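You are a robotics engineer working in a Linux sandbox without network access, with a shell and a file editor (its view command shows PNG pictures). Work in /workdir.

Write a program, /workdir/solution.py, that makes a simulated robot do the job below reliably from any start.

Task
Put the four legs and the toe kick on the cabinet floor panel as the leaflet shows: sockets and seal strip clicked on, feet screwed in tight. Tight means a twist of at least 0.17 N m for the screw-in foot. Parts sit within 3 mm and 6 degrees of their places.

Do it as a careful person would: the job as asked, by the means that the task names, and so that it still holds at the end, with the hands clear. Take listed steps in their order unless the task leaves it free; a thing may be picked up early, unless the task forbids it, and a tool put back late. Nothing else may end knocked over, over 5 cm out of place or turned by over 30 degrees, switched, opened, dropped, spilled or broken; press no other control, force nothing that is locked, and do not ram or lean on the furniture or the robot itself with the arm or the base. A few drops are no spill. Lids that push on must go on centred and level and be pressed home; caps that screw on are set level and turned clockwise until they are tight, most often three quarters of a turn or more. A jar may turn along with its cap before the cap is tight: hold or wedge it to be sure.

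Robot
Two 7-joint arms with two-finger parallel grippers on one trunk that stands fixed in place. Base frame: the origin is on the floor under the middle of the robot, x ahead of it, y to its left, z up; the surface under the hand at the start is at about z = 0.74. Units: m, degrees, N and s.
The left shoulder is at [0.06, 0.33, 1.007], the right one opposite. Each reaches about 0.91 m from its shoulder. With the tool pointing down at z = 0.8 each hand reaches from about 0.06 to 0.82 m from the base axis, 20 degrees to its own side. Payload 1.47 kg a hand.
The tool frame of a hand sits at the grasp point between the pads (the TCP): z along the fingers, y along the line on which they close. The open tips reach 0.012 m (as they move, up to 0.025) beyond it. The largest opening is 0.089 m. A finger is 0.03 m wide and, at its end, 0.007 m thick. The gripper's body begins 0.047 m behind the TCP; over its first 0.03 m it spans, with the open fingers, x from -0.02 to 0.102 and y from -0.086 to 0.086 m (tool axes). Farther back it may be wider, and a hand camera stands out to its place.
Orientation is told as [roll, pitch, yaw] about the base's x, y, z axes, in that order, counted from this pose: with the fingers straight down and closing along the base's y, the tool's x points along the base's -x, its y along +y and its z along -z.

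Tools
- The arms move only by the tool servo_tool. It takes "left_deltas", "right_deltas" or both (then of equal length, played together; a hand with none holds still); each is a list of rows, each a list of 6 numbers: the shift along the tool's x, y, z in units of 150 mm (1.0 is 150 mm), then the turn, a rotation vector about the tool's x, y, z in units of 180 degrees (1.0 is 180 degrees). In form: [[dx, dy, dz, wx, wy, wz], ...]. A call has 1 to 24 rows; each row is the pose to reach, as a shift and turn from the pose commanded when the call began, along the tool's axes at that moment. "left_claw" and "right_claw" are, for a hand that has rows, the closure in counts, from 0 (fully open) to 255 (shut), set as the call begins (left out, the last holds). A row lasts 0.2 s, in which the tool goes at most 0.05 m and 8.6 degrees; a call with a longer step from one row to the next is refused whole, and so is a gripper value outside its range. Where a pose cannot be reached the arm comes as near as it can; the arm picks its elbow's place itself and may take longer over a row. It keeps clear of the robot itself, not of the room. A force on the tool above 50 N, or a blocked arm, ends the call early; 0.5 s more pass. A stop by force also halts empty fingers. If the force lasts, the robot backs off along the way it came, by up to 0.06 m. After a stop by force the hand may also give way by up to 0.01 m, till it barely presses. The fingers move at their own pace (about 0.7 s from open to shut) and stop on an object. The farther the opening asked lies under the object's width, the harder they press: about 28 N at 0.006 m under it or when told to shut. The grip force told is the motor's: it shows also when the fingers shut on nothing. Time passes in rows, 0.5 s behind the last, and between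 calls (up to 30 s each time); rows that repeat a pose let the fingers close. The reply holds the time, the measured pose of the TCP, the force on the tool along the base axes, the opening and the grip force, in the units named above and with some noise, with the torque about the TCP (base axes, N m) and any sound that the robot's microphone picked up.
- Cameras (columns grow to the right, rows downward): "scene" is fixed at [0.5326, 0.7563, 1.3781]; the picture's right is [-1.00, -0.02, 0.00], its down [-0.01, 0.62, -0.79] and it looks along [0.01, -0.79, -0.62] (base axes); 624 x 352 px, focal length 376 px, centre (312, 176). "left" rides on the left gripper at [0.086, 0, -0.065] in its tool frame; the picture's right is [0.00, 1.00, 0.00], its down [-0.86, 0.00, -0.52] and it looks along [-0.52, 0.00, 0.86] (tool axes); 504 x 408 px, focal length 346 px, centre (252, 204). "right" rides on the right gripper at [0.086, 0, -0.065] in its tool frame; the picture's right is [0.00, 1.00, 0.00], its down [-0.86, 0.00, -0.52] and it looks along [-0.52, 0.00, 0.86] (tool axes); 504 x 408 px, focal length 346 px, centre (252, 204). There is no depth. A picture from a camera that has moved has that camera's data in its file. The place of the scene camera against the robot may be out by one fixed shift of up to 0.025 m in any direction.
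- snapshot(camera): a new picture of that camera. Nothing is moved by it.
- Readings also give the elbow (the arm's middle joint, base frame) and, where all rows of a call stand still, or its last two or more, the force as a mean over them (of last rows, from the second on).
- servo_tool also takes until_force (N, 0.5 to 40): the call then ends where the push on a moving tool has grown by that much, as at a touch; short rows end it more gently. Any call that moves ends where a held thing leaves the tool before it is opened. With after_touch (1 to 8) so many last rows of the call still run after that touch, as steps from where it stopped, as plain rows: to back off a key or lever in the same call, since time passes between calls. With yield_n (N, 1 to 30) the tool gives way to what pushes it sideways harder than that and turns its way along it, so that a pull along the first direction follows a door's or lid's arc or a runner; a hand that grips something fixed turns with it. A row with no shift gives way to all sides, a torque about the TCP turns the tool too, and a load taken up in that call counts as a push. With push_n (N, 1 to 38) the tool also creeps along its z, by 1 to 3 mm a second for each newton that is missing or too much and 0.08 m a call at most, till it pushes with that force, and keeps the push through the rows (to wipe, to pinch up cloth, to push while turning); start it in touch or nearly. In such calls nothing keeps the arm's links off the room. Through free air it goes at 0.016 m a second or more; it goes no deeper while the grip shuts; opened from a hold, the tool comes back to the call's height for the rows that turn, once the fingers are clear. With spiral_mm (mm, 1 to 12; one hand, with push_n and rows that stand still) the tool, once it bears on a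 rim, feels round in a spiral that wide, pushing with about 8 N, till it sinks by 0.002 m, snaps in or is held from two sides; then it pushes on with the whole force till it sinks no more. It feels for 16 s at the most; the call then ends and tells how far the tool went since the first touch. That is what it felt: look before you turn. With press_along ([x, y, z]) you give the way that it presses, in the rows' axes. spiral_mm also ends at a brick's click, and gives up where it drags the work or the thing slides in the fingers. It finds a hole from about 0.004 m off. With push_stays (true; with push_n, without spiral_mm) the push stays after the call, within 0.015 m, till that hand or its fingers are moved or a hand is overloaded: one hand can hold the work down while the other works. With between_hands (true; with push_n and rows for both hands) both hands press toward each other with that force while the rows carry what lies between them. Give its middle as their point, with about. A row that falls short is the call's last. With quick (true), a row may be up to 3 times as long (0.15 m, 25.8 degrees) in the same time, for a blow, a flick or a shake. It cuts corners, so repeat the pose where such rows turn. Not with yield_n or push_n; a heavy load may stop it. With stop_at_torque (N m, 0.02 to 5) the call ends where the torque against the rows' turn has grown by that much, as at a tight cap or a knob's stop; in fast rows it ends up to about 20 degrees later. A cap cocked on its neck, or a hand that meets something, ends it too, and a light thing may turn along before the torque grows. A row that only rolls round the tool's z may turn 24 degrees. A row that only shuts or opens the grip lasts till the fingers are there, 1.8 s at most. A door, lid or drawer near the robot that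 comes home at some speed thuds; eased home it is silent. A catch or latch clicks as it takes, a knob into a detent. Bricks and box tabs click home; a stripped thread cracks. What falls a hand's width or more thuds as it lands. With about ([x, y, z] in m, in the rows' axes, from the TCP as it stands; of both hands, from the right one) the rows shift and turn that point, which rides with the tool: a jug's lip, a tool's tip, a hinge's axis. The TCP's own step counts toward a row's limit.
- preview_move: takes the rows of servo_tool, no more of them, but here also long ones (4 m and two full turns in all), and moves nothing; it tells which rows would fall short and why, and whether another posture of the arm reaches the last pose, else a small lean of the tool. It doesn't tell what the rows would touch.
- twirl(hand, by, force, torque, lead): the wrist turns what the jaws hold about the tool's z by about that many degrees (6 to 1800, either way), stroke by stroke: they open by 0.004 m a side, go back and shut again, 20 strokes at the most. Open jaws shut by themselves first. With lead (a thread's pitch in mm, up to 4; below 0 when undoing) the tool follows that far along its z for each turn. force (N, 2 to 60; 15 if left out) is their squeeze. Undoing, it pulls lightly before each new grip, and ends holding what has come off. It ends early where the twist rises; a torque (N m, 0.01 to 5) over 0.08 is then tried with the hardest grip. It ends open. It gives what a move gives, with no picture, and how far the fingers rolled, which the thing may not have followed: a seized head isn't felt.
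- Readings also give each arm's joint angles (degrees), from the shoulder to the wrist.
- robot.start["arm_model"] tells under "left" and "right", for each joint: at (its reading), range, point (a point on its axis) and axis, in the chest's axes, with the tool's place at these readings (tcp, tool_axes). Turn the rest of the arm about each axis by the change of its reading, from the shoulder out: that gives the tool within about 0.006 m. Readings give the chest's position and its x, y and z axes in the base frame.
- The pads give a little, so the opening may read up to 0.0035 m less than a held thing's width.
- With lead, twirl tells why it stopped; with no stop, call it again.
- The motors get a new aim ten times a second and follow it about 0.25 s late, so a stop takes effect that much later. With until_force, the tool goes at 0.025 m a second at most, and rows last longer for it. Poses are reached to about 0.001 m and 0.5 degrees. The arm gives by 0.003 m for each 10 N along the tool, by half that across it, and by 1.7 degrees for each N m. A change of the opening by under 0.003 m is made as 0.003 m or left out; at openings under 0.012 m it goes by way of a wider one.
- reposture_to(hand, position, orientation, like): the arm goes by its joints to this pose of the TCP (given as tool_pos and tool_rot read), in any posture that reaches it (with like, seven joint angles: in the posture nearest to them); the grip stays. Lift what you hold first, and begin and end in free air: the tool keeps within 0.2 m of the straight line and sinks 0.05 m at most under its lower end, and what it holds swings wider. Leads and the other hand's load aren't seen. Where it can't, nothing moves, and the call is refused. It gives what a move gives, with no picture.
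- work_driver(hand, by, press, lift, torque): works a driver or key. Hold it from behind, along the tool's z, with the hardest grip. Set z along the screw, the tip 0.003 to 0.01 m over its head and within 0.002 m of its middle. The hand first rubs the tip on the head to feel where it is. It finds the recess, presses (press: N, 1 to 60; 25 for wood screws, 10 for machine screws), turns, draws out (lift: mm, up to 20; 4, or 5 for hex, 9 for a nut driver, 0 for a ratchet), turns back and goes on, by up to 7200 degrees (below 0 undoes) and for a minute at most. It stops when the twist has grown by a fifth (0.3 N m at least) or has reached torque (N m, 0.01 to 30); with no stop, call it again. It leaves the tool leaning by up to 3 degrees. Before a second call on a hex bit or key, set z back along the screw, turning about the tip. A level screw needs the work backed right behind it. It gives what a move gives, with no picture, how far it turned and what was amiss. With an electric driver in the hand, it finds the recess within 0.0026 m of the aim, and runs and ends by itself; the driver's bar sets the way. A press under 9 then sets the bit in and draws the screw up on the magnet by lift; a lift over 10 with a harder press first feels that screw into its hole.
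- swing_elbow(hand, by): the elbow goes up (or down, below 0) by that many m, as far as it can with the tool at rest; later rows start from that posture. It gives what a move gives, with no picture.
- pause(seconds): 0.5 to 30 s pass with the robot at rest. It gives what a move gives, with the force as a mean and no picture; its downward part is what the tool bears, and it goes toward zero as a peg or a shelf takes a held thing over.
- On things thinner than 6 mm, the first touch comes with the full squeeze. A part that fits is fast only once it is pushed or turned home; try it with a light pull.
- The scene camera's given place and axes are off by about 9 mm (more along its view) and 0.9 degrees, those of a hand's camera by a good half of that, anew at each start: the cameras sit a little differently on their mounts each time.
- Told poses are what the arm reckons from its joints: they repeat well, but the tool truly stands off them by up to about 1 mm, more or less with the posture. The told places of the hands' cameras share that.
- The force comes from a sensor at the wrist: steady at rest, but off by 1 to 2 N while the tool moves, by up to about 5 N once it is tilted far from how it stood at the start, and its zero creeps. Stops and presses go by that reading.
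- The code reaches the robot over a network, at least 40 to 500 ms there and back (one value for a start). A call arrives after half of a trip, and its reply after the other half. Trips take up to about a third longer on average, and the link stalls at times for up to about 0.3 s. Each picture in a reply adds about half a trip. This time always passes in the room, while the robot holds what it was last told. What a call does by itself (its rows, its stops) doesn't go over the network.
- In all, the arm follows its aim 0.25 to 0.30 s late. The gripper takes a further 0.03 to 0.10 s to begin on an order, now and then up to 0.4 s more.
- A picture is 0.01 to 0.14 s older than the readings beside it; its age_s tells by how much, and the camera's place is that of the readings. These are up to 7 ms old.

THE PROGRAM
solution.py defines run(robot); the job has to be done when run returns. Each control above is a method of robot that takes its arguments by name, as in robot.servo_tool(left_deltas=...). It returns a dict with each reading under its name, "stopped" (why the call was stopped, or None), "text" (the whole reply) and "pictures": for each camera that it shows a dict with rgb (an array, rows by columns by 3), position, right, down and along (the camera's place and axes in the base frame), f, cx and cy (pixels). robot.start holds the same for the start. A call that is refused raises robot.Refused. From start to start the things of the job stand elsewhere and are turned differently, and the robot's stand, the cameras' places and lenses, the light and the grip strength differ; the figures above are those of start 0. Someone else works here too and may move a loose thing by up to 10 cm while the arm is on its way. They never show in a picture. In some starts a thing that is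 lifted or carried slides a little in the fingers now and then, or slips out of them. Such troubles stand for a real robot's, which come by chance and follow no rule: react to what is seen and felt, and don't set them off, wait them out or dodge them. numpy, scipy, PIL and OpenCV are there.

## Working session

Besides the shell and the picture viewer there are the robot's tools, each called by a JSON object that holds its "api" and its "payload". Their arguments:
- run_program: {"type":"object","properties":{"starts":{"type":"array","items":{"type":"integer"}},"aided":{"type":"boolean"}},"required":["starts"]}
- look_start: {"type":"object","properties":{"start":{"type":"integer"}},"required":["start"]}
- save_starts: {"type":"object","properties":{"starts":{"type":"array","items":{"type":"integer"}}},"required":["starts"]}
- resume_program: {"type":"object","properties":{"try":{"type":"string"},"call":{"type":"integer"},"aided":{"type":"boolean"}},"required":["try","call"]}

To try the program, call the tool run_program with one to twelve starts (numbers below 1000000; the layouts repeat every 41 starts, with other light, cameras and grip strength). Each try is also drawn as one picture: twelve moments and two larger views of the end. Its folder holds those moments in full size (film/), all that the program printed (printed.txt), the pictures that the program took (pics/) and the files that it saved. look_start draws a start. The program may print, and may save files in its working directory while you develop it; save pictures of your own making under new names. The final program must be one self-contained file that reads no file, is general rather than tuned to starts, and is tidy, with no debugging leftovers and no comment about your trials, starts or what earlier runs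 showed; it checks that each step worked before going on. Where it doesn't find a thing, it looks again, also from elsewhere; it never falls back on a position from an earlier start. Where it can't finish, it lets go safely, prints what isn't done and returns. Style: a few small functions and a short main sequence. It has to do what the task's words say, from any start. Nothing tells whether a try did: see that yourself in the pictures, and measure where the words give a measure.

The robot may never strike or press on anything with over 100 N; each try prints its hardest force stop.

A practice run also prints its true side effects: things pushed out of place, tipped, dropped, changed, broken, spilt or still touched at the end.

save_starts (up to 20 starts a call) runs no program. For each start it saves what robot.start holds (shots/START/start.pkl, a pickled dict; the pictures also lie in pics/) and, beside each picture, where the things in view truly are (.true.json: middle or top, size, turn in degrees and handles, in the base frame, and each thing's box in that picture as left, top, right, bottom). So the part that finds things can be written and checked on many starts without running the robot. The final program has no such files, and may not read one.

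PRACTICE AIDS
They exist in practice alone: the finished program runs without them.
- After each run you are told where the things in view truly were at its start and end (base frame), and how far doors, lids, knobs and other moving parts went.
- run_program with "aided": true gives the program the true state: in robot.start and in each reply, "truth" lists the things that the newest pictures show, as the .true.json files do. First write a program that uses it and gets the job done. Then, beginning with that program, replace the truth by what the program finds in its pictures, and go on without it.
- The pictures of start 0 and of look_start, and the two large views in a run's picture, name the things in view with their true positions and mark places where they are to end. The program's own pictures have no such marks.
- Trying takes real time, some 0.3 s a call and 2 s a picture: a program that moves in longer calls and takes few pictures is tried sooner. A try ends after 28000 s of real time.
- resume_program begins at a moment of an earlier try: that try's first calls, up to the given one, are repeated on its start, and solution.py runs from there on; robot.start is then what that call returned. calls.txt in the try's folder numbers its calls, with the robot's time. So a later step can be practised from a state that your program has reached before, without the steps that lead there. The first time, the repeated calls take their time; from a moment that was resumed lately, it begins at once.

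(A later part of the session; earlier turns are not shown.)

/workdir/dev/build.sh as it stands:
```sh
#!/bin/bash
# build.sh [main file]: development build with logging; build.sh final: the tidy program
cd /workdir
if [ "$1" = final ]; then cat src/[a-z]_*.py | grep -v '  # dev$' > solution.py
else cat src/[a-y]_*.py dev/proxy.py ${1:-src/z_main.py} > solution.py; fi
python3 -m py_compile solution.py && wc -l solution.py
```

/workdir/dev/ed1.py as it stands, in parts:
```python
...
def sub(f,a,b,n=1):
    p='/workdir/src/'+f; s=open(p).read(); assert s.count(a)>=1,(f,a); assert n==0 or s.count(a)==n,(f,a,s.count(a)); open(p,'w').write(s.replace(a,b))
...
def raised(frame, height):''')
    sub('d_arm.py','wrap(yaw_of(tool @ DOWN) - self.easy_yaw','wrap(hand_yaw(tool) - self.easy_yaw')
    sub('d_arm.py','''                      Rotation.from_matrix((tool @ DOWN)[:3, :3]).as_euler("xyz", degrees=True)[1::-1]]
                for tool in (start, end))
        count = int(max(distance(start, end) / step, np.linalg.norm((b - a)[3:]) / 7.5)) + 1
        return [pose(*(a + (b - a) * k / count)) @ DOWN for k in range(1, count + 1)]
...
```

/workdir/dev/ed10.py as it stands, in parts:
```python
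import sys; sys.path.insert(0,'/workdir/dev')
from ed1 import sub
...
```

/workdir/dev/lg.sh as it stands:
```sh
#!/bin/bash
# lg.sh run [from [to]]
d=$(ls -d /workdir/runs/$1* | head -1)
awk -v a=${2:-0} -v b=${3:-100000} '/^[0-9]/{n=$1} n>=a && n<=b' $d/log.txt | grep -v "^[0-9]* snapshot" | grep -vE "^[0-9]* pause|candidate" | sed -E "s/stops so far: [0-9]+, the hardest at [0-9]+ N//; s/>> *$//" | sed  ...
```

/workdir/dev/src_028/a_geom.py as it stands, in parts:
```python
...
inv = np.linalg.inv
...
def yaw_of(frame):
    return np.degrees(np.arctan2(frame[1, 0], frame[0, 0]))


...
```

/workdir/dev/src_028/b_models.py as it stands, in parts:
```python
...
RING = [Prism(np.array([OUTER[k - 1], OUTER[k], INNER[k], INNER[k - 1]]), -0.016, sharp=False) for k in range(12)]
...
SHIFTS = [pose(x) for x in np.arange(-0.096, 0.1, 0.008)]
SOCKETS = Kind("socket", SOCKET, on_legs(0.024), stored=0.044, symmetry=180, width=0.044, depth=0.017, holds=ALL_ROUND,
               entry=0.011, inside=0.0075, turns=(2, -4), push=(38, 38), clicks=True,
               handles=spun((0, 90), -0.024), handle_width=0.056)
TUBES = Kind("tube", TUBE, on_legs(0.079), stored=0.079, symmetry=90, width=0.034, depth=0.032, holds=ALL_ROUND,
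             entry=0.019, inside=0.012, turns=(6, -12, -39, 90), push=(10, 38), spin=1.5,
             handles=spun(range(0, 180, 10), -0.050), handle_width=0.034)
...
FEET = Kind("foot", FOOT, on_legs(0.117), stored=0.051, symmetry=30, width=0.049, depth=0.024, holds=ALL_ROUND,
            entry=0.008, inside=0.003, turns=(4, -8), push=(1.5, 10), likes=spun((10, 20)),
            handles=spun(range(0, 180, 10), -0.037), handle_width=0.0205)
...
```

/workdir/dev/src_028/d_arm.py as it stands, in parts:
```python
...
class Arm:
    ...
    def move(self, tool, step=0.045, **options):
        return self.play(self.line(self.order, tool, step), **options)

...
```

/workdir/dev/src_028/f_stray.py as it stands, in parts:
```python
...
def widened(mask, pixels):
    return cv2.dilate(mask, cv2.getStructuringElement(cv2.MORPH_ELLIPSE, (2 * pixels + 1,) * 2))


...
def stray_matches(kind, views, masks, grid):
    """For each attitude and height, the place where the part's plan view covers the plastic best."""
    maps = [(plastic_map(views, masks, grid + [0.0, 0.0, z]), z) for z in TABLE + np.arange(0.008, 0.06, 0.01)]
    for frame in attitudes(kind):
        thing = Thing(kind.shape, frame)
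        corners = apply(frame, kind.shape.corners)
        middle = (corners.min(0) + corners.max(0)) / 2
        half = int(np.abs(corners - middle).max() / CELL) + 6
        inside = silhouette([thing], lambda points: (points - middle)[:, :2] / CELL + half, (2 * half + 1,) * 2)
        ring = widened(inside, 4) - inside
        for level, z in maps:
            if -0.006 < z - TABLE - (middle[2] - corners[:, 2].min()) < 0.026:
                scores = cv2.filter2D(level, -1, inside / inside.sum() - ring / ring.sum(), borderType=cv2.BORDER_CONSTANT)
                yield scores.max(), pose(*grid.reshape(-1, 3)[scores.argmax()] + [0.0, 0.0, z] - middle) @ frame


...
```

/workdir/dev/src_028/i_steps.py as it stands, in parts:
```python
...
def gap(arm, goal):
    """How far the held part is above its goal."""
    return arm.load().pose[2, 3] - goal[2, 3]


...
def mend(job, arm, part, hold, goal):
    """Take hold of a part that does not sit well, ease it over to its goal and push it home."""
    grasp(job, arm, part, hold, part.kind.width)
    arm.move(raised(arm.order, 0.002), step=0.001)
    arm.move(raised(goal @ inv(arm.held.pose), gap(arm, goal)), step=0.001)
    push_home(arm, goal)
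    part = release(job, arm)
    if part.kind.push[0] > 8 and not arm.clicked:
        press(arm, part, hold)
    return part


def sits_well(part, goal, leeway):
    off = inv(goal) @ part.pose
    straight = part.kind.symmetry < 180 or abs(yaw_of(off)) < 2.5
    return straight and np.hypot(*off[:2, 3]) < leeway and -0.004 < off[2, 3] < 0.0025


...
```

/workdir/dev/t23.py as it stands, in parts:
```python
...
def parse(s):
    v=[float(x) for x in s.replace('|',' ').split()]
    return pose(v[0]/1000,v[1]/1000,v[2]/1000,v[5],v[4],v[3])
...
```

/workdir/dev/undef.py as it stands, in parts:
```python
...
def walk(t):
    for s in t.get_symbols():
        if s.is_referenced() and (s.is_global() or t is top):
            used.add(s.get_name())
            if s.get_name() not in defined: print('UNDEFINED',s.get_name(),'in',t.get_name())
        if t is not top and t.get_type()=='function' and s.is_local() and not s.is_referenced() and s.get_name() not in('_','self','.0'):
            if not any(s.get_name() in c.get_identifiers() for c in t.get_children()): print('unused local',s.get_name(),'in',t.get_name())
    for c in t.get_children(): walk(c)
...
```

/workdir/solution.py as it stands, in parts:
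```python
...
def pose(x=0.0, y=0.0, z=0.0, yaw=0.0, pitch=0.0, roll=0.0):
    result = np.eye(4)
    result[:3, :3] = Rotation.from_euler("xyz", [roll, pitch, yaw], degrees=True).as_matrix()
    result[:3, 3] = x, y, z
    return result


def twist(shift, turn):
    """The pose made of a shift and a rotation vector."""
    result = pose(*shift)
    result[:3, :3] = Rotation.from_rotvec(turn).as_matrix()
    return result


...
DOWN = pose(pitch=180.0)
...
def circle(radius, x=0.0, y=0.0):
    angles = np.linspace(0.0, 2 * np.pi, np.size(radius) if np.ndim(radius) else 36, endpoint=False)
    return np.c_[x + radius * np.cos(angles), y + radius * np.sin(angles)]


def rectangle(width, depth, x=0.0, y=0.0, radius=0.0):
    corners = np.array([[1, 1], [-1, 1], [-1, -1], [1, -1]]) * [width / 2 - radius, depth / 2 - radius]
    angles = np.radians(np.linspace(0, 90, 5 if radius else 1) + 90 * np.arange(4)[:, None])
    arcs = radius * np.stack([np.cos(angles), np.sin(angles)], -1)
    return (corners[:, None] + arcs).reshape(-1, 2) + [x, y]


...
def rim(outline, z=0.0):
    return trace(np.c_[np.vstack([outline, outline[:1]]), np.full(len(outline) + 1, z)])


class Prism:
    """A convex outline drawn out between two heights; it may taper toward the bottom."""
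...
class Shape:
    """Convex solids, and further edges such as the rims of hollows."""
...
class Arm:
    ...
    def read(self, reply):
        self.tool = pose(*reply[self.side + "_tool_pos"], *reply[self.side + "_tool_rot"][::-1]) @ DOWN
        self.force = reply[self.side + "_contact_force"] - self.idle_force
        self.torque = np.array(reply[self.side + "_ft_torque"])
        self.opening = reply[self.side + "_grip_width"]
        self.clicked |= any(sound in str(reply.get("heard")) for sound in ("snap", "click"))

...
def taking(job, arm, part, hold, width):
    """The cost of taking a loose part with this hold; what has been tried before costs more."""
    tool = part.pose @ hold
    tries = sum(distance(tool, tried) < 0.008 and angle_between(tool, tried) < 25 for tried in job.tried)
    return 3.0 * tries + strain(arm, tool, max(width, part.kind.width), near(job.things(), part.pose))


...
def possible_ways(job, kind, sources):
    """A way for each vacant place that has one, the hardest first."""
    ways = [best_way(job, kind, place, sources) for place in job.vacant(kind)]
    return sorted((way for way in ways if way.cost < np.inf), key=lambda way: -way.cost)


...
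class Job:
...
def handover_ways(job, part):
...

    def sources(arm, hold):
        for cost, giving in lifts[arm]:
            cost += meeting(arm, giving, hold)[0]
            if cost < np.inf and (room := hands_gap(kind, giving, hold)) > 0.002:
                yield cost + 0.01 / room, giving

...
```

```bash
cd /workdir; for r in runs/028_*; do echo "$r: $(grep -E '===== toe' $r/log.txt | tail -1 | awk '{print $5, $NF}') $(grep -E 'check toe kick' $r/log.txt | tail -1 | cut -c18-60) $(awk '/===== seal/{f=1} f' $r/log.txt | grep -E 'mate|check seal|=====' | head -4 | sed -E 's/# //; s/check seal strip/strip/; s/===== seal strip ([a-z]+) .* ([-0-9.]+)\] lean/\1 \2 lean/; s/ \| [-0-9.]+ [-0-9.]+ / | /' | tr '\n' ' ')"; done; grep -c MEND runs/028_*/log.txt | tr '\n' ' '; n=$(awk '/^[0-9]/{n=$1} /===== toe/{print n}' runs/028_start67/log.txt); W=170 dev/lg.sh 028_start67 $((n+12)) 800 | cut -c1-170
```

```text
runs/028_start101: left 0 [-0.0 -0.0 -0.0 | 0.1 -0.0 -0.1] 0.79 right 180.0 lean 0 mate [0.0 0.0 0.0 | -0.0] 0.0 mate [0.1 0.5 -0.0 | 0.1] 0.38 strip [-0.4 0.2 -0.5 | 0.1] 0.9 
runs/028_start103: left 0 [-0.6 0.5 -0.1 | 0.2 -0.2 0.3] 0.78 right 180.0 lean 0 mate [0.0 0.0 -0.0 | -0.0] 0.0 mate [0.0 0.1 -0.0 | -0.0] 0.45 strip [-0.1 0.2 -0.4 | -0.0] 0.9 
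runs/028_start104: left 0 [0.3 -0.1 -0.2 | 0.3 -0.1 0.3] 0.84 right 180.0 lean 28 mate [0.0 0.0 -0.0 | 0.0] 0.0 mate [-0.3 0.9 -0.0 | 0.5] 0.38 strip [-0.3 -0.3 -0.1 | 0.1] 0.77 
runs/028_start22: left 0 [0.9 -0.2 0.1 | 0.1 -0.2 -0.0] 0.84 right 180.0 lean 28 mate [0.0 0.0 0.0 | 0.0] 0.0 mate [0.1 -0.0 0.0 | -0.2] 0.54 strip [-0.0 -0.3 -0.1 | 0.1] 0.87 
runs/028_start63: left 0 [-0.8 0.8 -0.4 | 0.1 0.1 -0.1] 0.72 right 180.0 lean 28 mate [0.0 0.0 0.0 | -0.0] 0.0 mate [-0.2 -1.0 0.0 | -0.1] 0.64 strip [-0.4 -0.7 -0.2 | 0.1] 0.77 
runs/028_start67: left 0 [0.1 -0.0 0.3 | -0.0 -0.1 -0.2] 0.76 right 180.0 lean 0 mate [0.0 0.0 0.0 | 0.0] 0.0 mate [-0.7 0.0 -0.0 | -0.1] 0.52 strip [0.7 0.3 -0.1 | 0.1] 0.92 
runs/028_start82: left 0 [0.8 0.1 0.3 | 0.0 -0.1 -0.0] 0.73 right 180.0 lean 0 mate [-0.0 0.0 0.0 | 0.0] 0.0 mate [-0.6 -0.0 0.0 | -0.2] 0.53 strip [-0.6 0.7 -0.3 | 0.1] 0.88 
runs/028_start88: left 0 [0.2 -0.7 0.2 | 0.0 -0.0 -0.3] 0.7 right 180.0 lean 0 mate [-0.0 0.0 0.0 | 0.0] 0.0 mate [-0.0 0.3 -0.0 | 0.1] 0.47 strip [-0.1 0.9 -0.2 | -0.0] 0.92 
runs/028_start90: left 0 [0.6 0.9 -0.0 | 0.0 0.0 -0.1] 0.78 right 180.0 lean 0 mate [0.0 -0.0 0.0 | 0.0] 0.0 mate [0.6 0.0 -0.0 | 0.1] 0.6 strip [-0.2 0.8 -0.2 | -0.0] 0.95 
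runs/028_start93: left 0 [-0.2 0.3 0.1 | 0.1 0.0 0.4] 0.69 right 180.0 lean 0 mate [0.0 -0.0 0.0 | -0.0] 0.0 mate [0.5 -0.0 0.0 | 0.1] 0.54 strip [-0.1 0.5 -0.3 | -0.0] 0.93 
runs/028_start96: left 0 [-0.2 -0.4 0.1 | -0.0 -0.0 -0.2] 0.77 right 180.0 lean 0 mate [0.0 0.0 0.0 | 0.0] 0.0 mate [-0.4 0.7 -0.0 | -0.2] 0.54 strip [0.8 0.9 -0.4 | 0.2] 0.91 
runs/028_start99: left 0 [-0.2 0.4 -0.2 | -0.0 0.0 -0.0] 0.79 right 180.0 lean 0 mate [-0.0 0.0 0.0 | 0.0] 0.0 mate [-0.3 0.0 0.0 | 0.3] 0.43 strip [0.3 0.6 -0.4 | 0.2] 0.92 
runs/028_start101/log.txt:0 runs/028_start103/log.txt:1 runs/028_start104/log.txt:0 runs/028_start22/log.txt:0 runs/028_start63/log.txt:0 runs/028_start67/log.txt:0 runs/028_start82/log.txt:1 runs/028_start88/log.txt:0 runs/028_start90/log.txt:0 runs/028_start93/log.txt:0 runs/028_start96/log.txt:0 runs/028_start99/log.txt:0 # held toe kick moved [0.0 -0.6 0.1 | -0.0 -0.0 0.0] 0.47 0.47
# panel [578.6 10.2 760.4 | 0.0 0.0 -83.6] 0.69
716 L=2 t=1356.8 | [0.481,-0.0006,0.8935] [-0.1,0.4,-83.5] [0.1,-0.4,-3.5] [0.04,0.02,0.0] 0.0129
717 until_force=8,L=4 t=1358.3 | [0.4812,-0.0005,0.8751] [-0.2,0.4,-83.5] [0.0,0.0,-3.9] [-0.02,0.01,0.0] 0.0129
718 L=1 t=1359.3 | [0.4811,-0.0004,0.8731] [-0.2,0.4,-83.5] [0.1,0.1,-3.6] [-0.02,0.02,0.01] 0.0129
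719 L=1 t=1360.3 | [0.4813,-0.0005,0.8711] [-0.2,0.4,-83.5] [0.2,-0.1,-3.8] [0.01,0.02,0.01] 0.0129
720 until_force=2.5,L=8 t=1362.6 | [0.4815,-0.0004,0.8598] [-0.2,0.4,-83.5] [-0.1,-0.1,-3.9] [0.0,-0.02,0.01] 0.0129
# off [-0.0 0.1 14.2 | -0.0 0.1 0.1]
721 until_force=6,L=4 t=1364.2 | [0.4814,-0.0005,0.8474] [-0.2,0.4,-83.5] [0.2,-0.1,-3.8] [0.0,0.03,0.01] 0.0129
722 L=2 t=1365.4 | [0.4814,-0.0005,0.8457] [-0.2,0.4,-83.5] [0.2,0.0,-3.6] [0.0,0.03,0.0] 0.0129
723 L=2 t=1366.6 | [0.4818,-0.0005,0.845] [-0.2,0.3,-83.5] [-0.1,0.1,-1.0] [0.05,0.04,0.02] 0.0129
724 L=2 t=1367.7 | [0.4816,-0.0005,0.845] [-0.1,0.3,-83.5] [0.2,-1.0,2.7] [0.34,0.06,0.11] 0.0129
# off [0.1 0.2 -0.6 | 0.1 0.0 0.1] F 6
725 L=1 t=1368.7 | [0.4813,-0.0,0.845] [-0.3,0.3,-83.5] [-0.1,0.3,-2.1] [-0.17,0.03,-0.04] 0.0129
726 L_claw=166,L=1 t=1369.8 | [0.4816,-0.0004,0.8451] [-0.2,0.3,-83.7] [0.1,0.0,-1.2] [0.0,0.01,0.01] 0.0303
727 L=5 t=1371.5 | [0.4819,-0.0003,0.8886] [-0.2,0.2,-83.7] [0.3,-0.1,-1.0] [0.03,0.05,0.01] 0.0303
728 L_claw=0,L=16 t=1375.5 | [0.4886,0.0004,1.0298] [0.0,14.8,-173.9] [0.1,0.0,-0.8] [0.0,-0.01,0.0] 0.0888
# panel [578.4 9.7 759.9 | 0.0 -0.1 -83.7] 0.79
# check toe kick [0.1 -0.0 0.3 | -0.0 -0.1 -0.2] 0.76
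# STATE 730
# ===== seal strip R cost 1.0 [571.9 -389.9 782.2 | -0.0 0.0 0.2] -> [0.0 -97.7 100.0 | 0.0 0.0 180.0] lean 0
731 L=14 t=1383.9 | [0.3016,0.48,1.0363] [0.0,-0.1,180.0] [0.1,-0.2,-1.0] [0.02,0.01,0.01] 0.0888
732 reposture_to hand=L,position=[0.3, 0.479, 1.037],orientation=[0, 0, 180],like=[0, -30, 0, 130, 0, 70, 0] t=1384.8 | [0.3006,0.4782,1.0367] [-0.1,-0.1,180.0] [0.0,-0.2
733 R_claw=0,R=16 t=1388.8 | [0.5718,-0.3975,0.9571] [-0.1,15.5,89.9] [0.3,0.0,0.8] [0.03,0.04,0.0] 0.0888
# loose seal strip [-0.2 1.2 -0.2 | -0.0 -0.0 -0.1] 0.9
736 R_claw=151,R=18 t=1396.1 | [0.572,-0.3888,0.8174] [-0.1,0.1,-179.8] [0.1,-0.2,0.4] [0.02,0.01,0.0] 0.0359
737 until_force=6,R=6 t=1398.1 | [0.5722,-0.3888,0.7904] [-0.1,0.1,-179.8] [0.2,-0.1,0.7] [0.01,0.03,-0.01] 0.0359
738 R=1 t=1399.0 | [0.5721,-0.3889,0.7902] [-0.1,0.1,-179.9] [0.1,0.2,0.6] [-0.04,0.0,0.0] 0.0359
739 R_claw=254,R=1 t=1400.4 | [0.5714,-0.3896,0.79] [-0.1,0.1,-179.9] [-0.1,0.2,0.6] [-0.05,-0.02,0.0] 0.0178
740 until_force=40,R=6 t=1402.3 | [0.5716,-0.3887,0.8156] [-0.1,0.1,-179.9] [0.3,-0.1,0.4] [0.0,0.04,-0.01] 0.0178
741 R=17 t=1406.7 | [0.4807,-0.0004,0.9668] [-0.1,-0.3,-83.6] [-0.4,0.0,0.6] [-0.01,-0.05,0.01] 0.0178
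# held seal strip moved [-0.0 1.4 0.6 | 0.0 -0.0 0.1] 0.79 0.79
# panel [575.8 11.5 760.5 | -0.0 -0.0 -83.1] 0.74
# mate [0.0 0.0 0.0 | -0.0 0.0 0.0] 0.0
744 R=2 t=1409.6 | [0.4786,0.0005,0.9022] [0.1,-0.1,-83.2] [0.0,0.0,0.2] [-0.02,-0.01,0.01] 0.0178
745 until_force=8,R=4 t=1411.3 | [0.4788,0.0001,0.8841] [0.0,-0.1,-83.2] [0.1,0.1,0.4] [-0.02,-0.01,0.0] 0.0178
746 R=1 t=1412.3 | [0.4784,-0.0004,0.8814] [-0.3,0.3,-83.2] [-0.2,0.0,-0.1] [-0.01,-0.03,0.01] 0.0178
747 R=1 t=1413.2 | [0.4785,-0.0005,0.879] [-0.3,0.3,-83.7] [0.2,0.0,0.3] [-0.01,0.01,0.0] 0.0178
748 until_force=3.0,R=7 t=1415.4 | [0.4792,-0.0003,0.8713] [-0.3,0.3,-83.7] [0.2,0.2,-0.3] [-0.06,-0.01,0.01] 0.0178 >> row 7: TOUCH; cmd=line
# off [0.0 -0.4 2.8 | 0.2 -0.2 -0.3]
749 R=3 t=1416.8 | [0.4796,-0.0001,0.8697] [-0.3,0.3,-83.7] [0.2,-0.5,3.2] [-0.06,0.05,0.03] 0.0178
750 R=3 t=1418.1 | [0.4791,-0.0002,0.8696] [0.0,0.3,-83.7] [-0.8,-1.1,10.1] [-0.2,0.04,0.03] 0.0178
751 R=3 t=1419.5 | [0.479,-0.0001,0.8693] [0.2,0.3,-83.5] [0.9,1.2,12.2] [-0.3,0.0,-0.18] 0.0178
752 R=3 t=1420.8 | [0.4795,-0.0,0.8691] [0.5,0.3,-83.5] [0.3,0.5,18.0] [-0.23,-0.02,0.03] 0.0178
753 R=3 t=1422.2 | [0.4795,-0.0,0.8689] [0.8,0.3,-83.5] [0.1,-1.2,22.2] [0.19,-0.04,-0.06] 0.0178
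754 R=3 t=1423.5 | [0.4792,-0.0004,0.8678] [1.1,0.4,-83.4] [0.8,0.2,26.0] [-0.08,-0.02,-0.03] 0.0178 >> heard: snap
# off [-0.1 -0.6 -0.7 | -1.2 -0.3 -0.0] F 26
755 R=4 t=1425.1 | [0.4792,-0.0004,0.8679] [1.0,0.4,-83.4] [0.1,0.0,2.0] [0.02,0.0,0.0] 0.0178
756 R_claw=152,R=1 t=1426.2 | [0.4792,-0.0004,0.8677] [1.0,0.4,-83.4] [0.2,0.1,0.9] [-0.05,0.02,0.0] 0.0355
757 R=3 t=1427.6 | [0.4789,-0.0005,0.8931] [1.0,0.4,-83.4] [-0.1,-0.2,0.3] [0.02,-0.04,0.0] 0.0355
758 R_claw=0,R=16 t=1431.5 | [0.4865,0.0011,1.0348] [0.1,15.0,-173.5] [0.1,0.0,1.1] [-0.03,0.03,-0.01] 0.0888
# panel [575.9 10.6 760.3 | -0.0 -0.1 -83.4] 0.73
# mate [-0.7 0.0 -0.0 | -0.0 0.0 -0.1] 0.52
# check seal strip [0.7 0.3 -0.1 | 0.2 -0.0 0.1] 0.92
761 R_claw=0,R=1 t=1434.3 | [0.4865,0.0008,1.0345] [0.1,15.0,-173.4] [0.1,0.1,0.8] [-0.04,0.02,-0.01] 0.0888
762 R=5 t=1436.1 | [0.4857,0.0009,1.0746] [0.1,15.0,-173.4] [-0.4,-0.2,0.7] [0.0,-0.05,0.0] 0.0888
763 R=14 t=1440.4 | [0.3011,-0.4782,1.0361] [0.1,0.1,-179.9] [0.1,-0.1,0.6] [0.0,0.0,0.01] 0.0888
764 reposture_to hand=R,position=[0.3, -0.479, 1.037],orientation=[0, 0, 180],like=[0, -30, 0, 130, 0, 70, 0] t=1441.5 | [0.3009,-0.4785,1.0372] [0.1,0.1,-179.9] [0.1,-0.
```

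```bash
cd /workdir && grep -A9 MEND runs/028_start103/log.txt runs/028_start82/log.txt | grep -E "MEND|#" | cut -c1-150; grep -h -B0 "MEND" runs/02[2-5]_*/log.txt | grep -E "kick|strip True" | cut -c1-100 | head -20; ls runs/028_start67 runs/028_start96 runs/028_start22 runs/028_start90 | grep -E "state_7|:"; grep -n "leeway" src/*.py
```

```text
runs/028_start103/log.txt:# MEND socket False [0.6 -1.0 -0.7 | 1.9 0.8 -0.0]
runs/028_start82/log.txt:# MEND toe kick False [2.0 0.5 0.2 | -0.0 -0.2 0.0]
# MEND seal strip True [1.9 1.0 -0.4 | 0.3 0.0 -0.0]
# MEND toe kick False [-3.3 0.4 0.2 | -0.1 -0.5 0.0]
# MEND toe kick False [1.6 0.5 -0.2 | -0.0 -0.2 0.2]
# MEND toe kick False [1.9 0.3 -0.4 | 0.3 -0.1 0.1]
# MEND seal strip True [-2.0 0.4 -0.3 | -0.7 -0.5 -0.2]
# MEND seal strip True [80.3 0.0 1.3 | 0.8 -1.2 0.5]
runs/028_start22:
state_717.pkl
state_748.pkl
state_76.pkl
runs/028_start67:
state_702.pkl
state_730.pkl
state_76.pkl
runs/028_start90:
state_719.pkl
state_76.pkl
runs/028_start96:
state_705.pkl
src/b_models.py:47:    leeway: float = 0.003   # it is put right where it sits farther aside than this
src/b_models.py:79:             holds=(0, 180), entry=0.024, inside=0.017, turns=(0.7, -1.4), push=(5, 15), probe=2.5, leeway=0.0012,
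src/b_models.py:82:              holds=(0, 180), entry=0.009, inside=0.004, turns=(0.7, -1.4), push=(38, 38), leeway=0.0018,
src/i_steps.py:144:def sits_well(part, goal, leeway):
src/i_steps.py:147:    return straight and np.hypot(*off[:2, 3]) < leeway and -0.004 < off[2, 3] < 0.0025
src/i_steps.py:153:    for leeway, nudge in (kind.leeway, 0.0), (kind.leeway, 0.0015), (0.0025, -0.0015), (0.003, None):
src/i_steps.py:160:        if sits_well(part, goal, leeway) and not unfastened:
src/k_screw.py:61:    if not sits_well(seen, goal, FEET.leeway):
```

```bash
cd /workdir && cat > dev/ed11.py <<'EOF'
import sys; sys.path.insert(0,'/workdir/dev')
from ed1 import sub
sub('b_models.py','''    leeway: float = 0.003   # it is put right where it sits farther aside than this
''','')
sub('b_models.py','''push=(5, 15), probe=2.5, leeway=0.0012,
             long=True, likes=SHIFTS)''','''push=(5, 15), probe=2.5,
             long=True, likes=SHIFTS)''')
sub('b_models.py',' push=(38, 38), leeway=0.0018,',' push=(38, 38),')
sub('i_steps.py','''    arm.move(raised(goal @ inv(arm.held.pose), gap(arm, goal)), step=0.001)
''','''    arm.move(raised(goal @ inv(arm.held.pose), gap(arm, goal)), step=0.001)
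    arm.move(raised(arm.order, -0.002), step=0.001)
''')
sub('i_steps.py','''def sits_well(part, goal, leeway):
    off = inv(goal) @ part.pose
    straight = part.kind.symmetry < 180 or abs(yaw_of(off)) < 2.5
    return straight and np.hypot(*off[:2, 3]) < leeway and -0.004 < off[2, 3] < 0.0025
''','''def sits_well(part, goal, leeway=0.0):
    """Whether a part is at its goal; a long one slides freely along its length, and has only the leeway there."""
    off = inv(goal) @ part.pose
    straight = part.kind.symmetry < 180 or abs(yaw_of(off)) < 2.5
    centred = not part.kind.long or abs(off[0, 3]) < leeway
    return straight and centred and np.hypot(*off[:2, 3]) < 0.003 and -0.004 < off[2, 3] < 0.0025
''')
sub('i_steps.py','''in (kind.leeway, 0.0), (kind.leeway, 0.0015), (0.0025, -0.0015), (0.003, None):''','''in (0.001, 0.0), (0.001, 0.0015), (0.0015, -0.0015), (0.002, 0.0), (0.003, None):''')
sub('k_screw.py','sits_well(seen, goal, FEET.leeway)','sits_well(seen, goal)')
EOF
python3 dev/ed11.py && dev/resume.sh 028_start67 730
```

```text
1704 solution.py
```

{"api": "resume_program", "payload": {"try": "028_start67", "call": 730}}

```text
start 67: the program ran to its end; ended at 1461 s after 47 calls; force stops 0; side effects: none; picture: runs/029_start67/film.png
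truly, at the start (base frame, m): cabinet floor panel middle [0.579, 0.011, 0.749], turned -83.0 degrees; leg tube middle [0.458, -0.227, 0.782], turned -90.0 degrees; leg tube middle [0.536, -0.227, 0.782], turned -90.0 degrees; leg tube middle [0.614, -0.227, 0.782], turned -90.0 degrees; leg tube middle [0.692, -0.227, 0.782], turned -90.0 degrees; toe kick clip middle [0.671, 0.345, 0.768], turned -95.0 degrees; toe kick clip middle [0.664, 0.255, 0.768], turned -95.0 degrees; toe kick middle [0.589, 0.429, 0.796], turned 175.0 degrees; leg socket middle [0.471, 0.361, 0.766], turned -95.0 degrees; screw-in foot middle [0.458, -0.307, 0.768], turned -90.0 degrees; leg socket middle [0.463, 0.271, 0.766], turned -95.0 degrees; screw-in foot middle [0.536, -0.307, 0.768], turned -90.0 degrees; leg socket middle [0.562, 0.353, 0.766], turned -95.0 degrees; screw-in foot middle [0.614, -0.307, 0.768], turned -90.0 degrees; leg socket middle [0.555, 0.264, 0.766], turned -95.0 degrees; screw-in foot middle [0.692, -0.307, 0.768], turned -90.0 degrees
truly, at the end (base frame, m): cabinet floor panel middle [0.579, 0.011, 0.749], turned -83.0 degrees; leg tube middle [0.691, -0.082, 0.8], turned -84.0 degrees; leg tube middle [0.666, 0.127, 0.8], turned 6.0 degrees; leg tube middle [0.512, 0.109, 0.8], turned 96.0 degrees; leg tube middle [0.536, -0.099, 0.8], turned 97.0 degrees; toe kick clip middle [0.53, -0.1, 0.79], turned -84.0 degrees; toe kick clip middle [0.506, 0.108, 0.79], turned -85.0 degrees; toe kick middle [0.486, 0.001, 0.806], turned -84.0 degrees; leg socket middle [0.537, -0.099, 0.765], turned -83.0 degrees; screw-in foot middle [0.666, 0.127, 0.836], turned -179.0 degrees; leg socket middle [0.691, -0.082, 0.764], turned -83.0 degrees; screw-in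 foot middle [0.512, 0.109, 0.836], turned 179.0 degrees; leg socket middle [0.666, 0.127, 0.764], turned 97.0 degrees; screw-in foot middle [0.536, -0.099, 0.836], turned 2.0 degrees; leg socket middle [0.512, 0.109, 0.765], turned -83.0 degrees; screw-in foot middle [0.691, -0.082, 0.836], turned 89.0 degrees
All parts are in their places.
```

```bash
cd /workdir && r=$(ls runs | tail -1); W=170 dev/lg.sh $r 752 800 | cut -c1-170; ls runs/028_start96 | grep state_ | tr '\n' ' '; ls runs/028_start90 | grep state_ | tr '\n' ' '
```

```text
752 R=3 t=1417.7 | [0.4789,-0.0,0.8694] [0.7,0.1,-83.3] [-0.2,-1.0,21.9] [0.14,0.08,-0.09] 0.0178
753 R=3 t=1419.0 | [0.4787,0.0,0.8692] [0.9,0.2,-83.3] [0.2,0.1,26.3] [-0.08,0.04,-0.02] 0.0178
754 R=3 t=1420.4 | [0.4791,-0.0005,0.8683] [1.0,0.2,-83.3] [-1.2,-1.6,31.5] [-0.06,0.04,0.0] 0.0178 >> heard: snap
# off [-0.7 -0.4 -0.3 | -1.1 -0.2 0.0] F 31
755 R=5 t=1422.1 | [0.4787,-0.0005,0.8683] [1.1,0.2,-83.3] [0.2,-0.4,1.4] [0.04,-0.04,-0.01] 0.0178
756 R_claw=152,R=1 t=1423.3 | [0.4786,-0.0005,0.8682] [1.0,0.2,-83.3] [-0.1,-0.3,0.4] [0.03,-0.03,0.0] 0.0355
757 R=3 t=1424.6 | [0.4787,-0.0004,0.8934] [1.1,0.2,-83.3] [0.0,0.0,0.5] [-0.01,-0.01,0.0] 0.0355
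758 R_claw=0,R=16 t=1428.5 | [0.486,0.0009,1.0344] [0.3,14.9,-173.3] [-0.2,0.2,0.8] [-0.05,-0.01,-0.01] 0.0888
# panel [575.9 10.5 760.0 | 0.0 -0.1 -83.2] 0.74
# mate [-0.5 -0.8 0.0 | -0.0 0.0 -0.0] 0.62
# check seal strip [0.9 0.3 -0.2 | 0.2 -0.0 0.2] 0.92
# MEND seal strip True [1.6 1.2 -0.2 | 0.2 -0.0 -0.1]
761 R_claw=151,R=16 t=1434.8 | [0.4772,0.0016,0.8947] [-0.3,-0.1,-83.2] [0.3,0.0,0.1] [-0.01,0.04,0.0] 0.0359
762 until_force=6,R=6 t=1436.8 | [0.478,0.0007,0.8681] [-0.3,-0.1,-83.3] [0.3,0.1,0.4] [-0.04,0.04,0.0] 0.0359
763 R=1 t=1437.7 | [0.478,0.0007,0.8681] [-0.3,-0.1,-83.3] [0.1,-0.1,0.6] [0.0,0.0,0.0] 0.0359
764 R_claw=254,R=1 t=1439.1 | [0.4781,0.0007,0.8682] [-0.3,-0.1,-83.3] [0.5,0.2,1.4] [-0.04,0.02,0.01] 0.0178
765 R=3 t=1440.4 | [0.478,0.0006,0.8682] [-0.3,-0.1,-83.3] [0.5,0.3,-2.0] [0.01,-0.04,0.02] 0.0178
766 R=3 t=1441.8 | [0.4779,-0.0007,0.8682] [0.0,-0.1,-83.3] [-0.2,1.0,0.7] [-0.17,0.0,-0.02] 0.0178
767 R=3 t=1443.2 | [0.4784,-0.0007,0.8682] [-0.1,-0.1,-83.3] [-0.8,0.1,4.8] [-0.22,0.2,0.01] 0.0178
# off [0.2 0.5 -0.2 | -0.0 -0.0 -0.1] F 4
768 R=1 t=1444.1 | [0.4784,-0.0007,0.8682] [-0.1,-0.1,-83.3] [-0.7,0.6,3.2] [-0.22,0.11,0.01] 0.0178
769 R_claw=152,R=1 t=1445.5 | [0.4784,-0.0012,0.8677] [-0.1,-0.1,-83.3] [0.1,0.1,1.0] [-0.03,0.0,0.01] 0.0355
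770 R=3 t=1446.8 | [0.478,-0.001,0.8932] [0.0,-0.1,-83.3] [-0.4,-0.1,0.5] [0.0,-0.07,0.01] 0.0355
771 R_claw=0,R=16 t=1450.8 | [0.4859,-0.0002,1.0338] [-0.1,15.0,-173.4] [-0.2,0.3,0.7] [-0.06,-0.01,-0.01] 0.0884
# panel [575.9 10.4 759.8 | -0.0 -0.1 -83.3] 0.75
# mate [0.2 -0.2 0.0 | 0.0 -0.0 0.1] 0.64
# check seal strip [0.3 0.4 -0.3 | 0.3 0.0 0.1] 0.93
774 R_claw=0,R=1 t=1453.6 | [0.4861,-0.0001,1.0338] [-0.1,15.0,-173.4] [0.0,0.3,0.9] [-0.06,0.01,-0.01] 0.0884
775 R=4 t=1455.1 | [0.4861,-0.0003,1.0735] [-0.2,15.0,-173.4] [-0.2,-0.2,0.8] [0.01,-0.01,0.0] 0.0884
776 R=14 t=1459.5 | [0.3003,-0.4781,1.0371] [0.0,0.0,-179.8] [-0.3,-0.1,0.7] [-0.01,-0.06,-0.01] 0.0884
777 reposture_to hand=R,position=[0.3, -0.479, 1.037],orientation=[0, 0, 180],like=[0, -30, 0, 130, 0, 70, 0] t=1460.5 | [0.3002,-0.4782,1.037] [0.0,0.0,-179.8] [0.2,-0.2
state_117.pkl state_144.pkl state_176.pkl state_205.pkl state_235.pkl state_263.pkl state_292.pkl state_319.pkl state_347.pkl state_372.pkl state_447.pkl state_525.pkl state_600.pkl state_677.pkl state_705.pkl state_86.pkl state_110.pkl state_143.pkl state_172.pkl state_203.pkl state_230.pkl state_261.pkl state_288.pkl state_315.pkl state_342.pkl state_367.pkl state_461.pkl state_538.pkl state_613.pkl state_691.pkl state_719.pkl state_76.pkl 
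```

```bash
cd /workdir && dev/build.sh final && awk 'length>120{print FILENAME":"FNR": "length}' src/*.py | while IFS=: read f n l; do sed -n ${n}p $f | grep -v '# dev$' | sed "s|^|$f:$n:$l |"; done; grep -nE "LOG|desc\(|Logged|# dev|start [0-9]|trial|earlier run" solution.py; python3 dev/undef.py solution.py | grep -v "unused local"; python3 - <<'EOF'
import re,ast
s=open('/workdir/solution.py').read(); t=ast.parse(s)
names=[n.name for n in ast.walk(t) if isinstance(n,(ast.FunctionDef,ast.ClassDef))]+[x.id for n in t.body if isinstance(n,ast.Assign) for tg in n.targets for x in ast.walk(tg) if isinstance(x,ast.Name)]
print([n for n in names if len(re.findall(r'\b'+n+r'\b',s))<2])
print(sorted(((n.end_lineno-n.lineno+1,n.name) for n in ast.walk(t) if isinstance(n,ast.FunctionDef)),reverse=True)[:8])
EOF
```

```text
1604 solution.py
src/b_models.py:15: 122 CLIP = Shape(RING + [Prism(rectangle(0.006, 0.010, y=-0.026), -0.016), Prism(rectangle(0.018, 0.003, y=-0.0325), -0.016)],
src/b_models.py:83: 122               handles=[pose(x, 0.0, -0.0065, roll=roll) for x in (-0.055, 0.055) for roll in (0, 90)], handle_width=0.016)
src/d_arm.py:92: 122         return [pose(*row[:4]) @ twist([0, 0, 0], np.radians(row[4:])) @ DOWN for row in np.linspace(a, b, count + 1)[1:]]
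src/f_find.py:58: 132     yaws = {SOCKETS: np.arange(-135, -45, 15), TUBES: [0], FEET: [0, 10, 20]}.get(kind, np.arange(0, 360, 1.5 if kind.long else 10))
src/f_stray.py:17: 121     """For each pixel: whether it has the dark, neutral colour of the small parts, and whether nothing known is there."""
src/f_stray.py:64: 123                 scores = cv2.filter2D(level, -1, inside / inside.sum() - ring / ring.sum(), borderType=cv2.BORDER_CONSTANT)
src/z_main.py:7: 123     return possible_ways(job, kind, lambda arm, hold: [(taking(job, arm, part, hold, kind.width), part) for part in parts])
unused globals {'INNER', 'run', '_', 'OUTER'}
long lines [(193, 122), (261, 122), (513, 122), (743, 132), (787, 121), (834, 123), (1532, 123)]
[]
[(30, 'fit'), (24, 'tighten'), (19, 'calibrate'), (18, 'seat'), (18, 'run'), (18, 'hand_over'), (17, 'settle'), (17, 'seek_edges')]
```

```bash
cd /workdir && cat > dev/ed12.py <<'EOF'
import sys; sys.path.insert(0,'/workdir/dev')
from ed1 import sub
sub('b_models.py','''CLIP = Shape(RING + [Prism(rectangle(0.006, 0.010, y=-0.026), -0.016), Prism(rectangle(0.018, 0.003, y=-0.0325), -0.016)],
             [rim(circle(radius), z) for radius in (0.0175, 0.022) for z in (0.0, -0.016)])
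''','''TAB = [Prism(rectangle(0.006, 0.010, y=-0.026), -0.016), Prism(rectangle(0.018, 0.003, y=-0.0325), -0.016)]
CLIP = Shape(RING + TAB, [rim(circle(radius), z) for radius in (0.0175, 0.022) for z in (0.0, -0.016)])
''')
sub('b_models.py','''for roll in (0, 90)], handle_width=0.016)''','''for roll in (0, 90)],
              handle_width=0.016)''')
sub('d_arm.py','''        return [pose(*row[:4]) @ twist([0, 0, 0], np.radians(row[4:])) @ DOWN for row in np.linspace(a, b, count + 1)[1:]]
''','''        rows = np.linspace(a, b, count + 1)[1:]
        return [pose(*row[:4]) @ twist([0, 0, 0], np.radians(row[4:])) @ DOWN for row in rows]
''')
sub('f_find.py','''    yaws = {SOCKETS: np.arange(-135, -45, 15), TUBES: [0], FEET: [0, 10, 20]}.get(kind, np.arange(0, 360, 1.5 if kind.long else 10))
''','''    any_yaw = np.arange(0, 360, 1.5 if kind.long else 10)
    yaws = {SOCKETS: np.arange(-135, -45, 15), TUBES: [0], FEET: [0, 10, 20]}.get(kind, any_yaw)
''')
sub('f_stray.py','''whether it has the dark, neutral colour of the small parts, and whether nothing known is there.''','''whether it has the dark, neutral colour of the small parts, and whether it is uncovered.''')
sub('f_stray.py','''        ring = widened(inside, 4) - inside
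''','''        ring = widened(inside, 4) - inside
        kernel = inside / inside.sum() - ring / ring.sum()
''')
sub('f_stray.py','cv2.filter2D(level, -1, inside / inside.sum() - ring / ring.sum(), borderType','cv2.filter2D(level, -1, kernel, borderType')
sub('z_main.py','''    return possible_ways(job, kind, lambda arm, hold: [(taking(job, arm, part, hold, kind.width), part) for part in parts])
''','''    def sources(arm, hold):
        return [(taking(job, arm, part, hold, kind.width), part) for part in parts]

    return possible_ways(job, kind, sources)
''')
EOF
python3 dev/ed12.py && dev/build.sh final && python3 dev/undef.py solution.py | grep -v "unused local"; rm -rf dev/src_030 && cp -r src dev/src_030; cp solution.py dev/final_030.py; python3 -c "
import solution; print('imports ok')"; sed -n '/the job$/,$p' solution.py; grep -nE "open\(|pickle|json|truth|os\.|sys\." solution.py
```

```text
1611 solution.py
unused globals {'run', 'INNER', 'OUTER', '_'}
long lines []
imports ok
# ---------------------------------------------------------------- the job

ATTEMPTS = 8


def direct_ways(job, kind, parts):
    def sources(arm, hold):
        return [(taking(job, arm, part, hold, kind.width), part) for part in parts]

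    return possible_ways(job, kind, sources)


def fetch(job, kind):
    """Get a part of this kind into a hand that can put it in its place, one that has gone astray first."""
    parts = [part for part in job.loose if part.kind is kind]
    for group in [[part] for part in parts if part.astray] + [[part for part in parts if not part.astray]]:
        if ways := direct_ways(job, kind, group):
            way = ways[0]
            pick(job, way.arm, way.source, way.hold, kind.width)
            return way
        for part in (part for part in group if part.astray):
            if ways := handover_ways(job, part):
                hand_over(job, part, ways[-1])
                return ways[-1]
            if lift_anyhow(job, part):
                raise Trouble(f"the {kind.name} lay too close to other things and is put down in the open")
    raise Trouble(f"no {kind.name} is found that can be taken")


def mount(job, kind):
    """Bring one part of this kind to its place; returns it."""
    way = fetch(job, kind)
    place = seat(job, way.arm, way.place, way.hold)
    hold = inv(way.arm.held.pose)
    return settle(job, way.arm, release(job, way.arm), place, hold)


def free_hand(job):
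    """Put down what the working hand holds, open it and lift it clear."""
    arm = job.busy
    if arm.held:
        tool = open_spot(job, arm) if arm.held.astray else arm.origin @ inv(arm.held.pose)
        job.go(arm, raised(tool, 0.06))
        arm.move(raised(tool, -0.002), step=0.004, until_force=5)
        release(job, arm)
    else:
        arm.set_fingers(arm.opening + SPREAD)
        arm.move(arm.within_reach(lifted(arm.order, 0.04)), step=0.01)


def persist(job, step, subject):
    """Do a step; after trouble, free the hand, look where everything is, and try again."""
    for attempt in range(ATTEMPTS):
        try:
            if attempt:
                free_hand(job)
                take_stock(job)
            return step(job, subject)
        except Trouble as trouble:
            if attempt == ATTEMPTS - 1:
                raise
            print(f"Trying again: {trouble}.")


def run(robot):
    job = Job(robot)
    try:
        set_up(job)
        take_stock(job)
        for kind in KINDS:
            while job.vacant(kind):
                part = persist(job, mount, kind)
                if kind is FEET:
                    persist(job, tighten, part)
        print("All parts are in their places.")
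    except Trouble as trouble:
        print(f"Giving up: {trouble}.")
        for kind in filter(job.vacant, KINDS):
            print(f"Not done: {len(job.vacant(kind))} x {kind.name}.")
    for step in free_hand, Job.park:
        with contextlib.suppress(Trouble):
            step(job)
```

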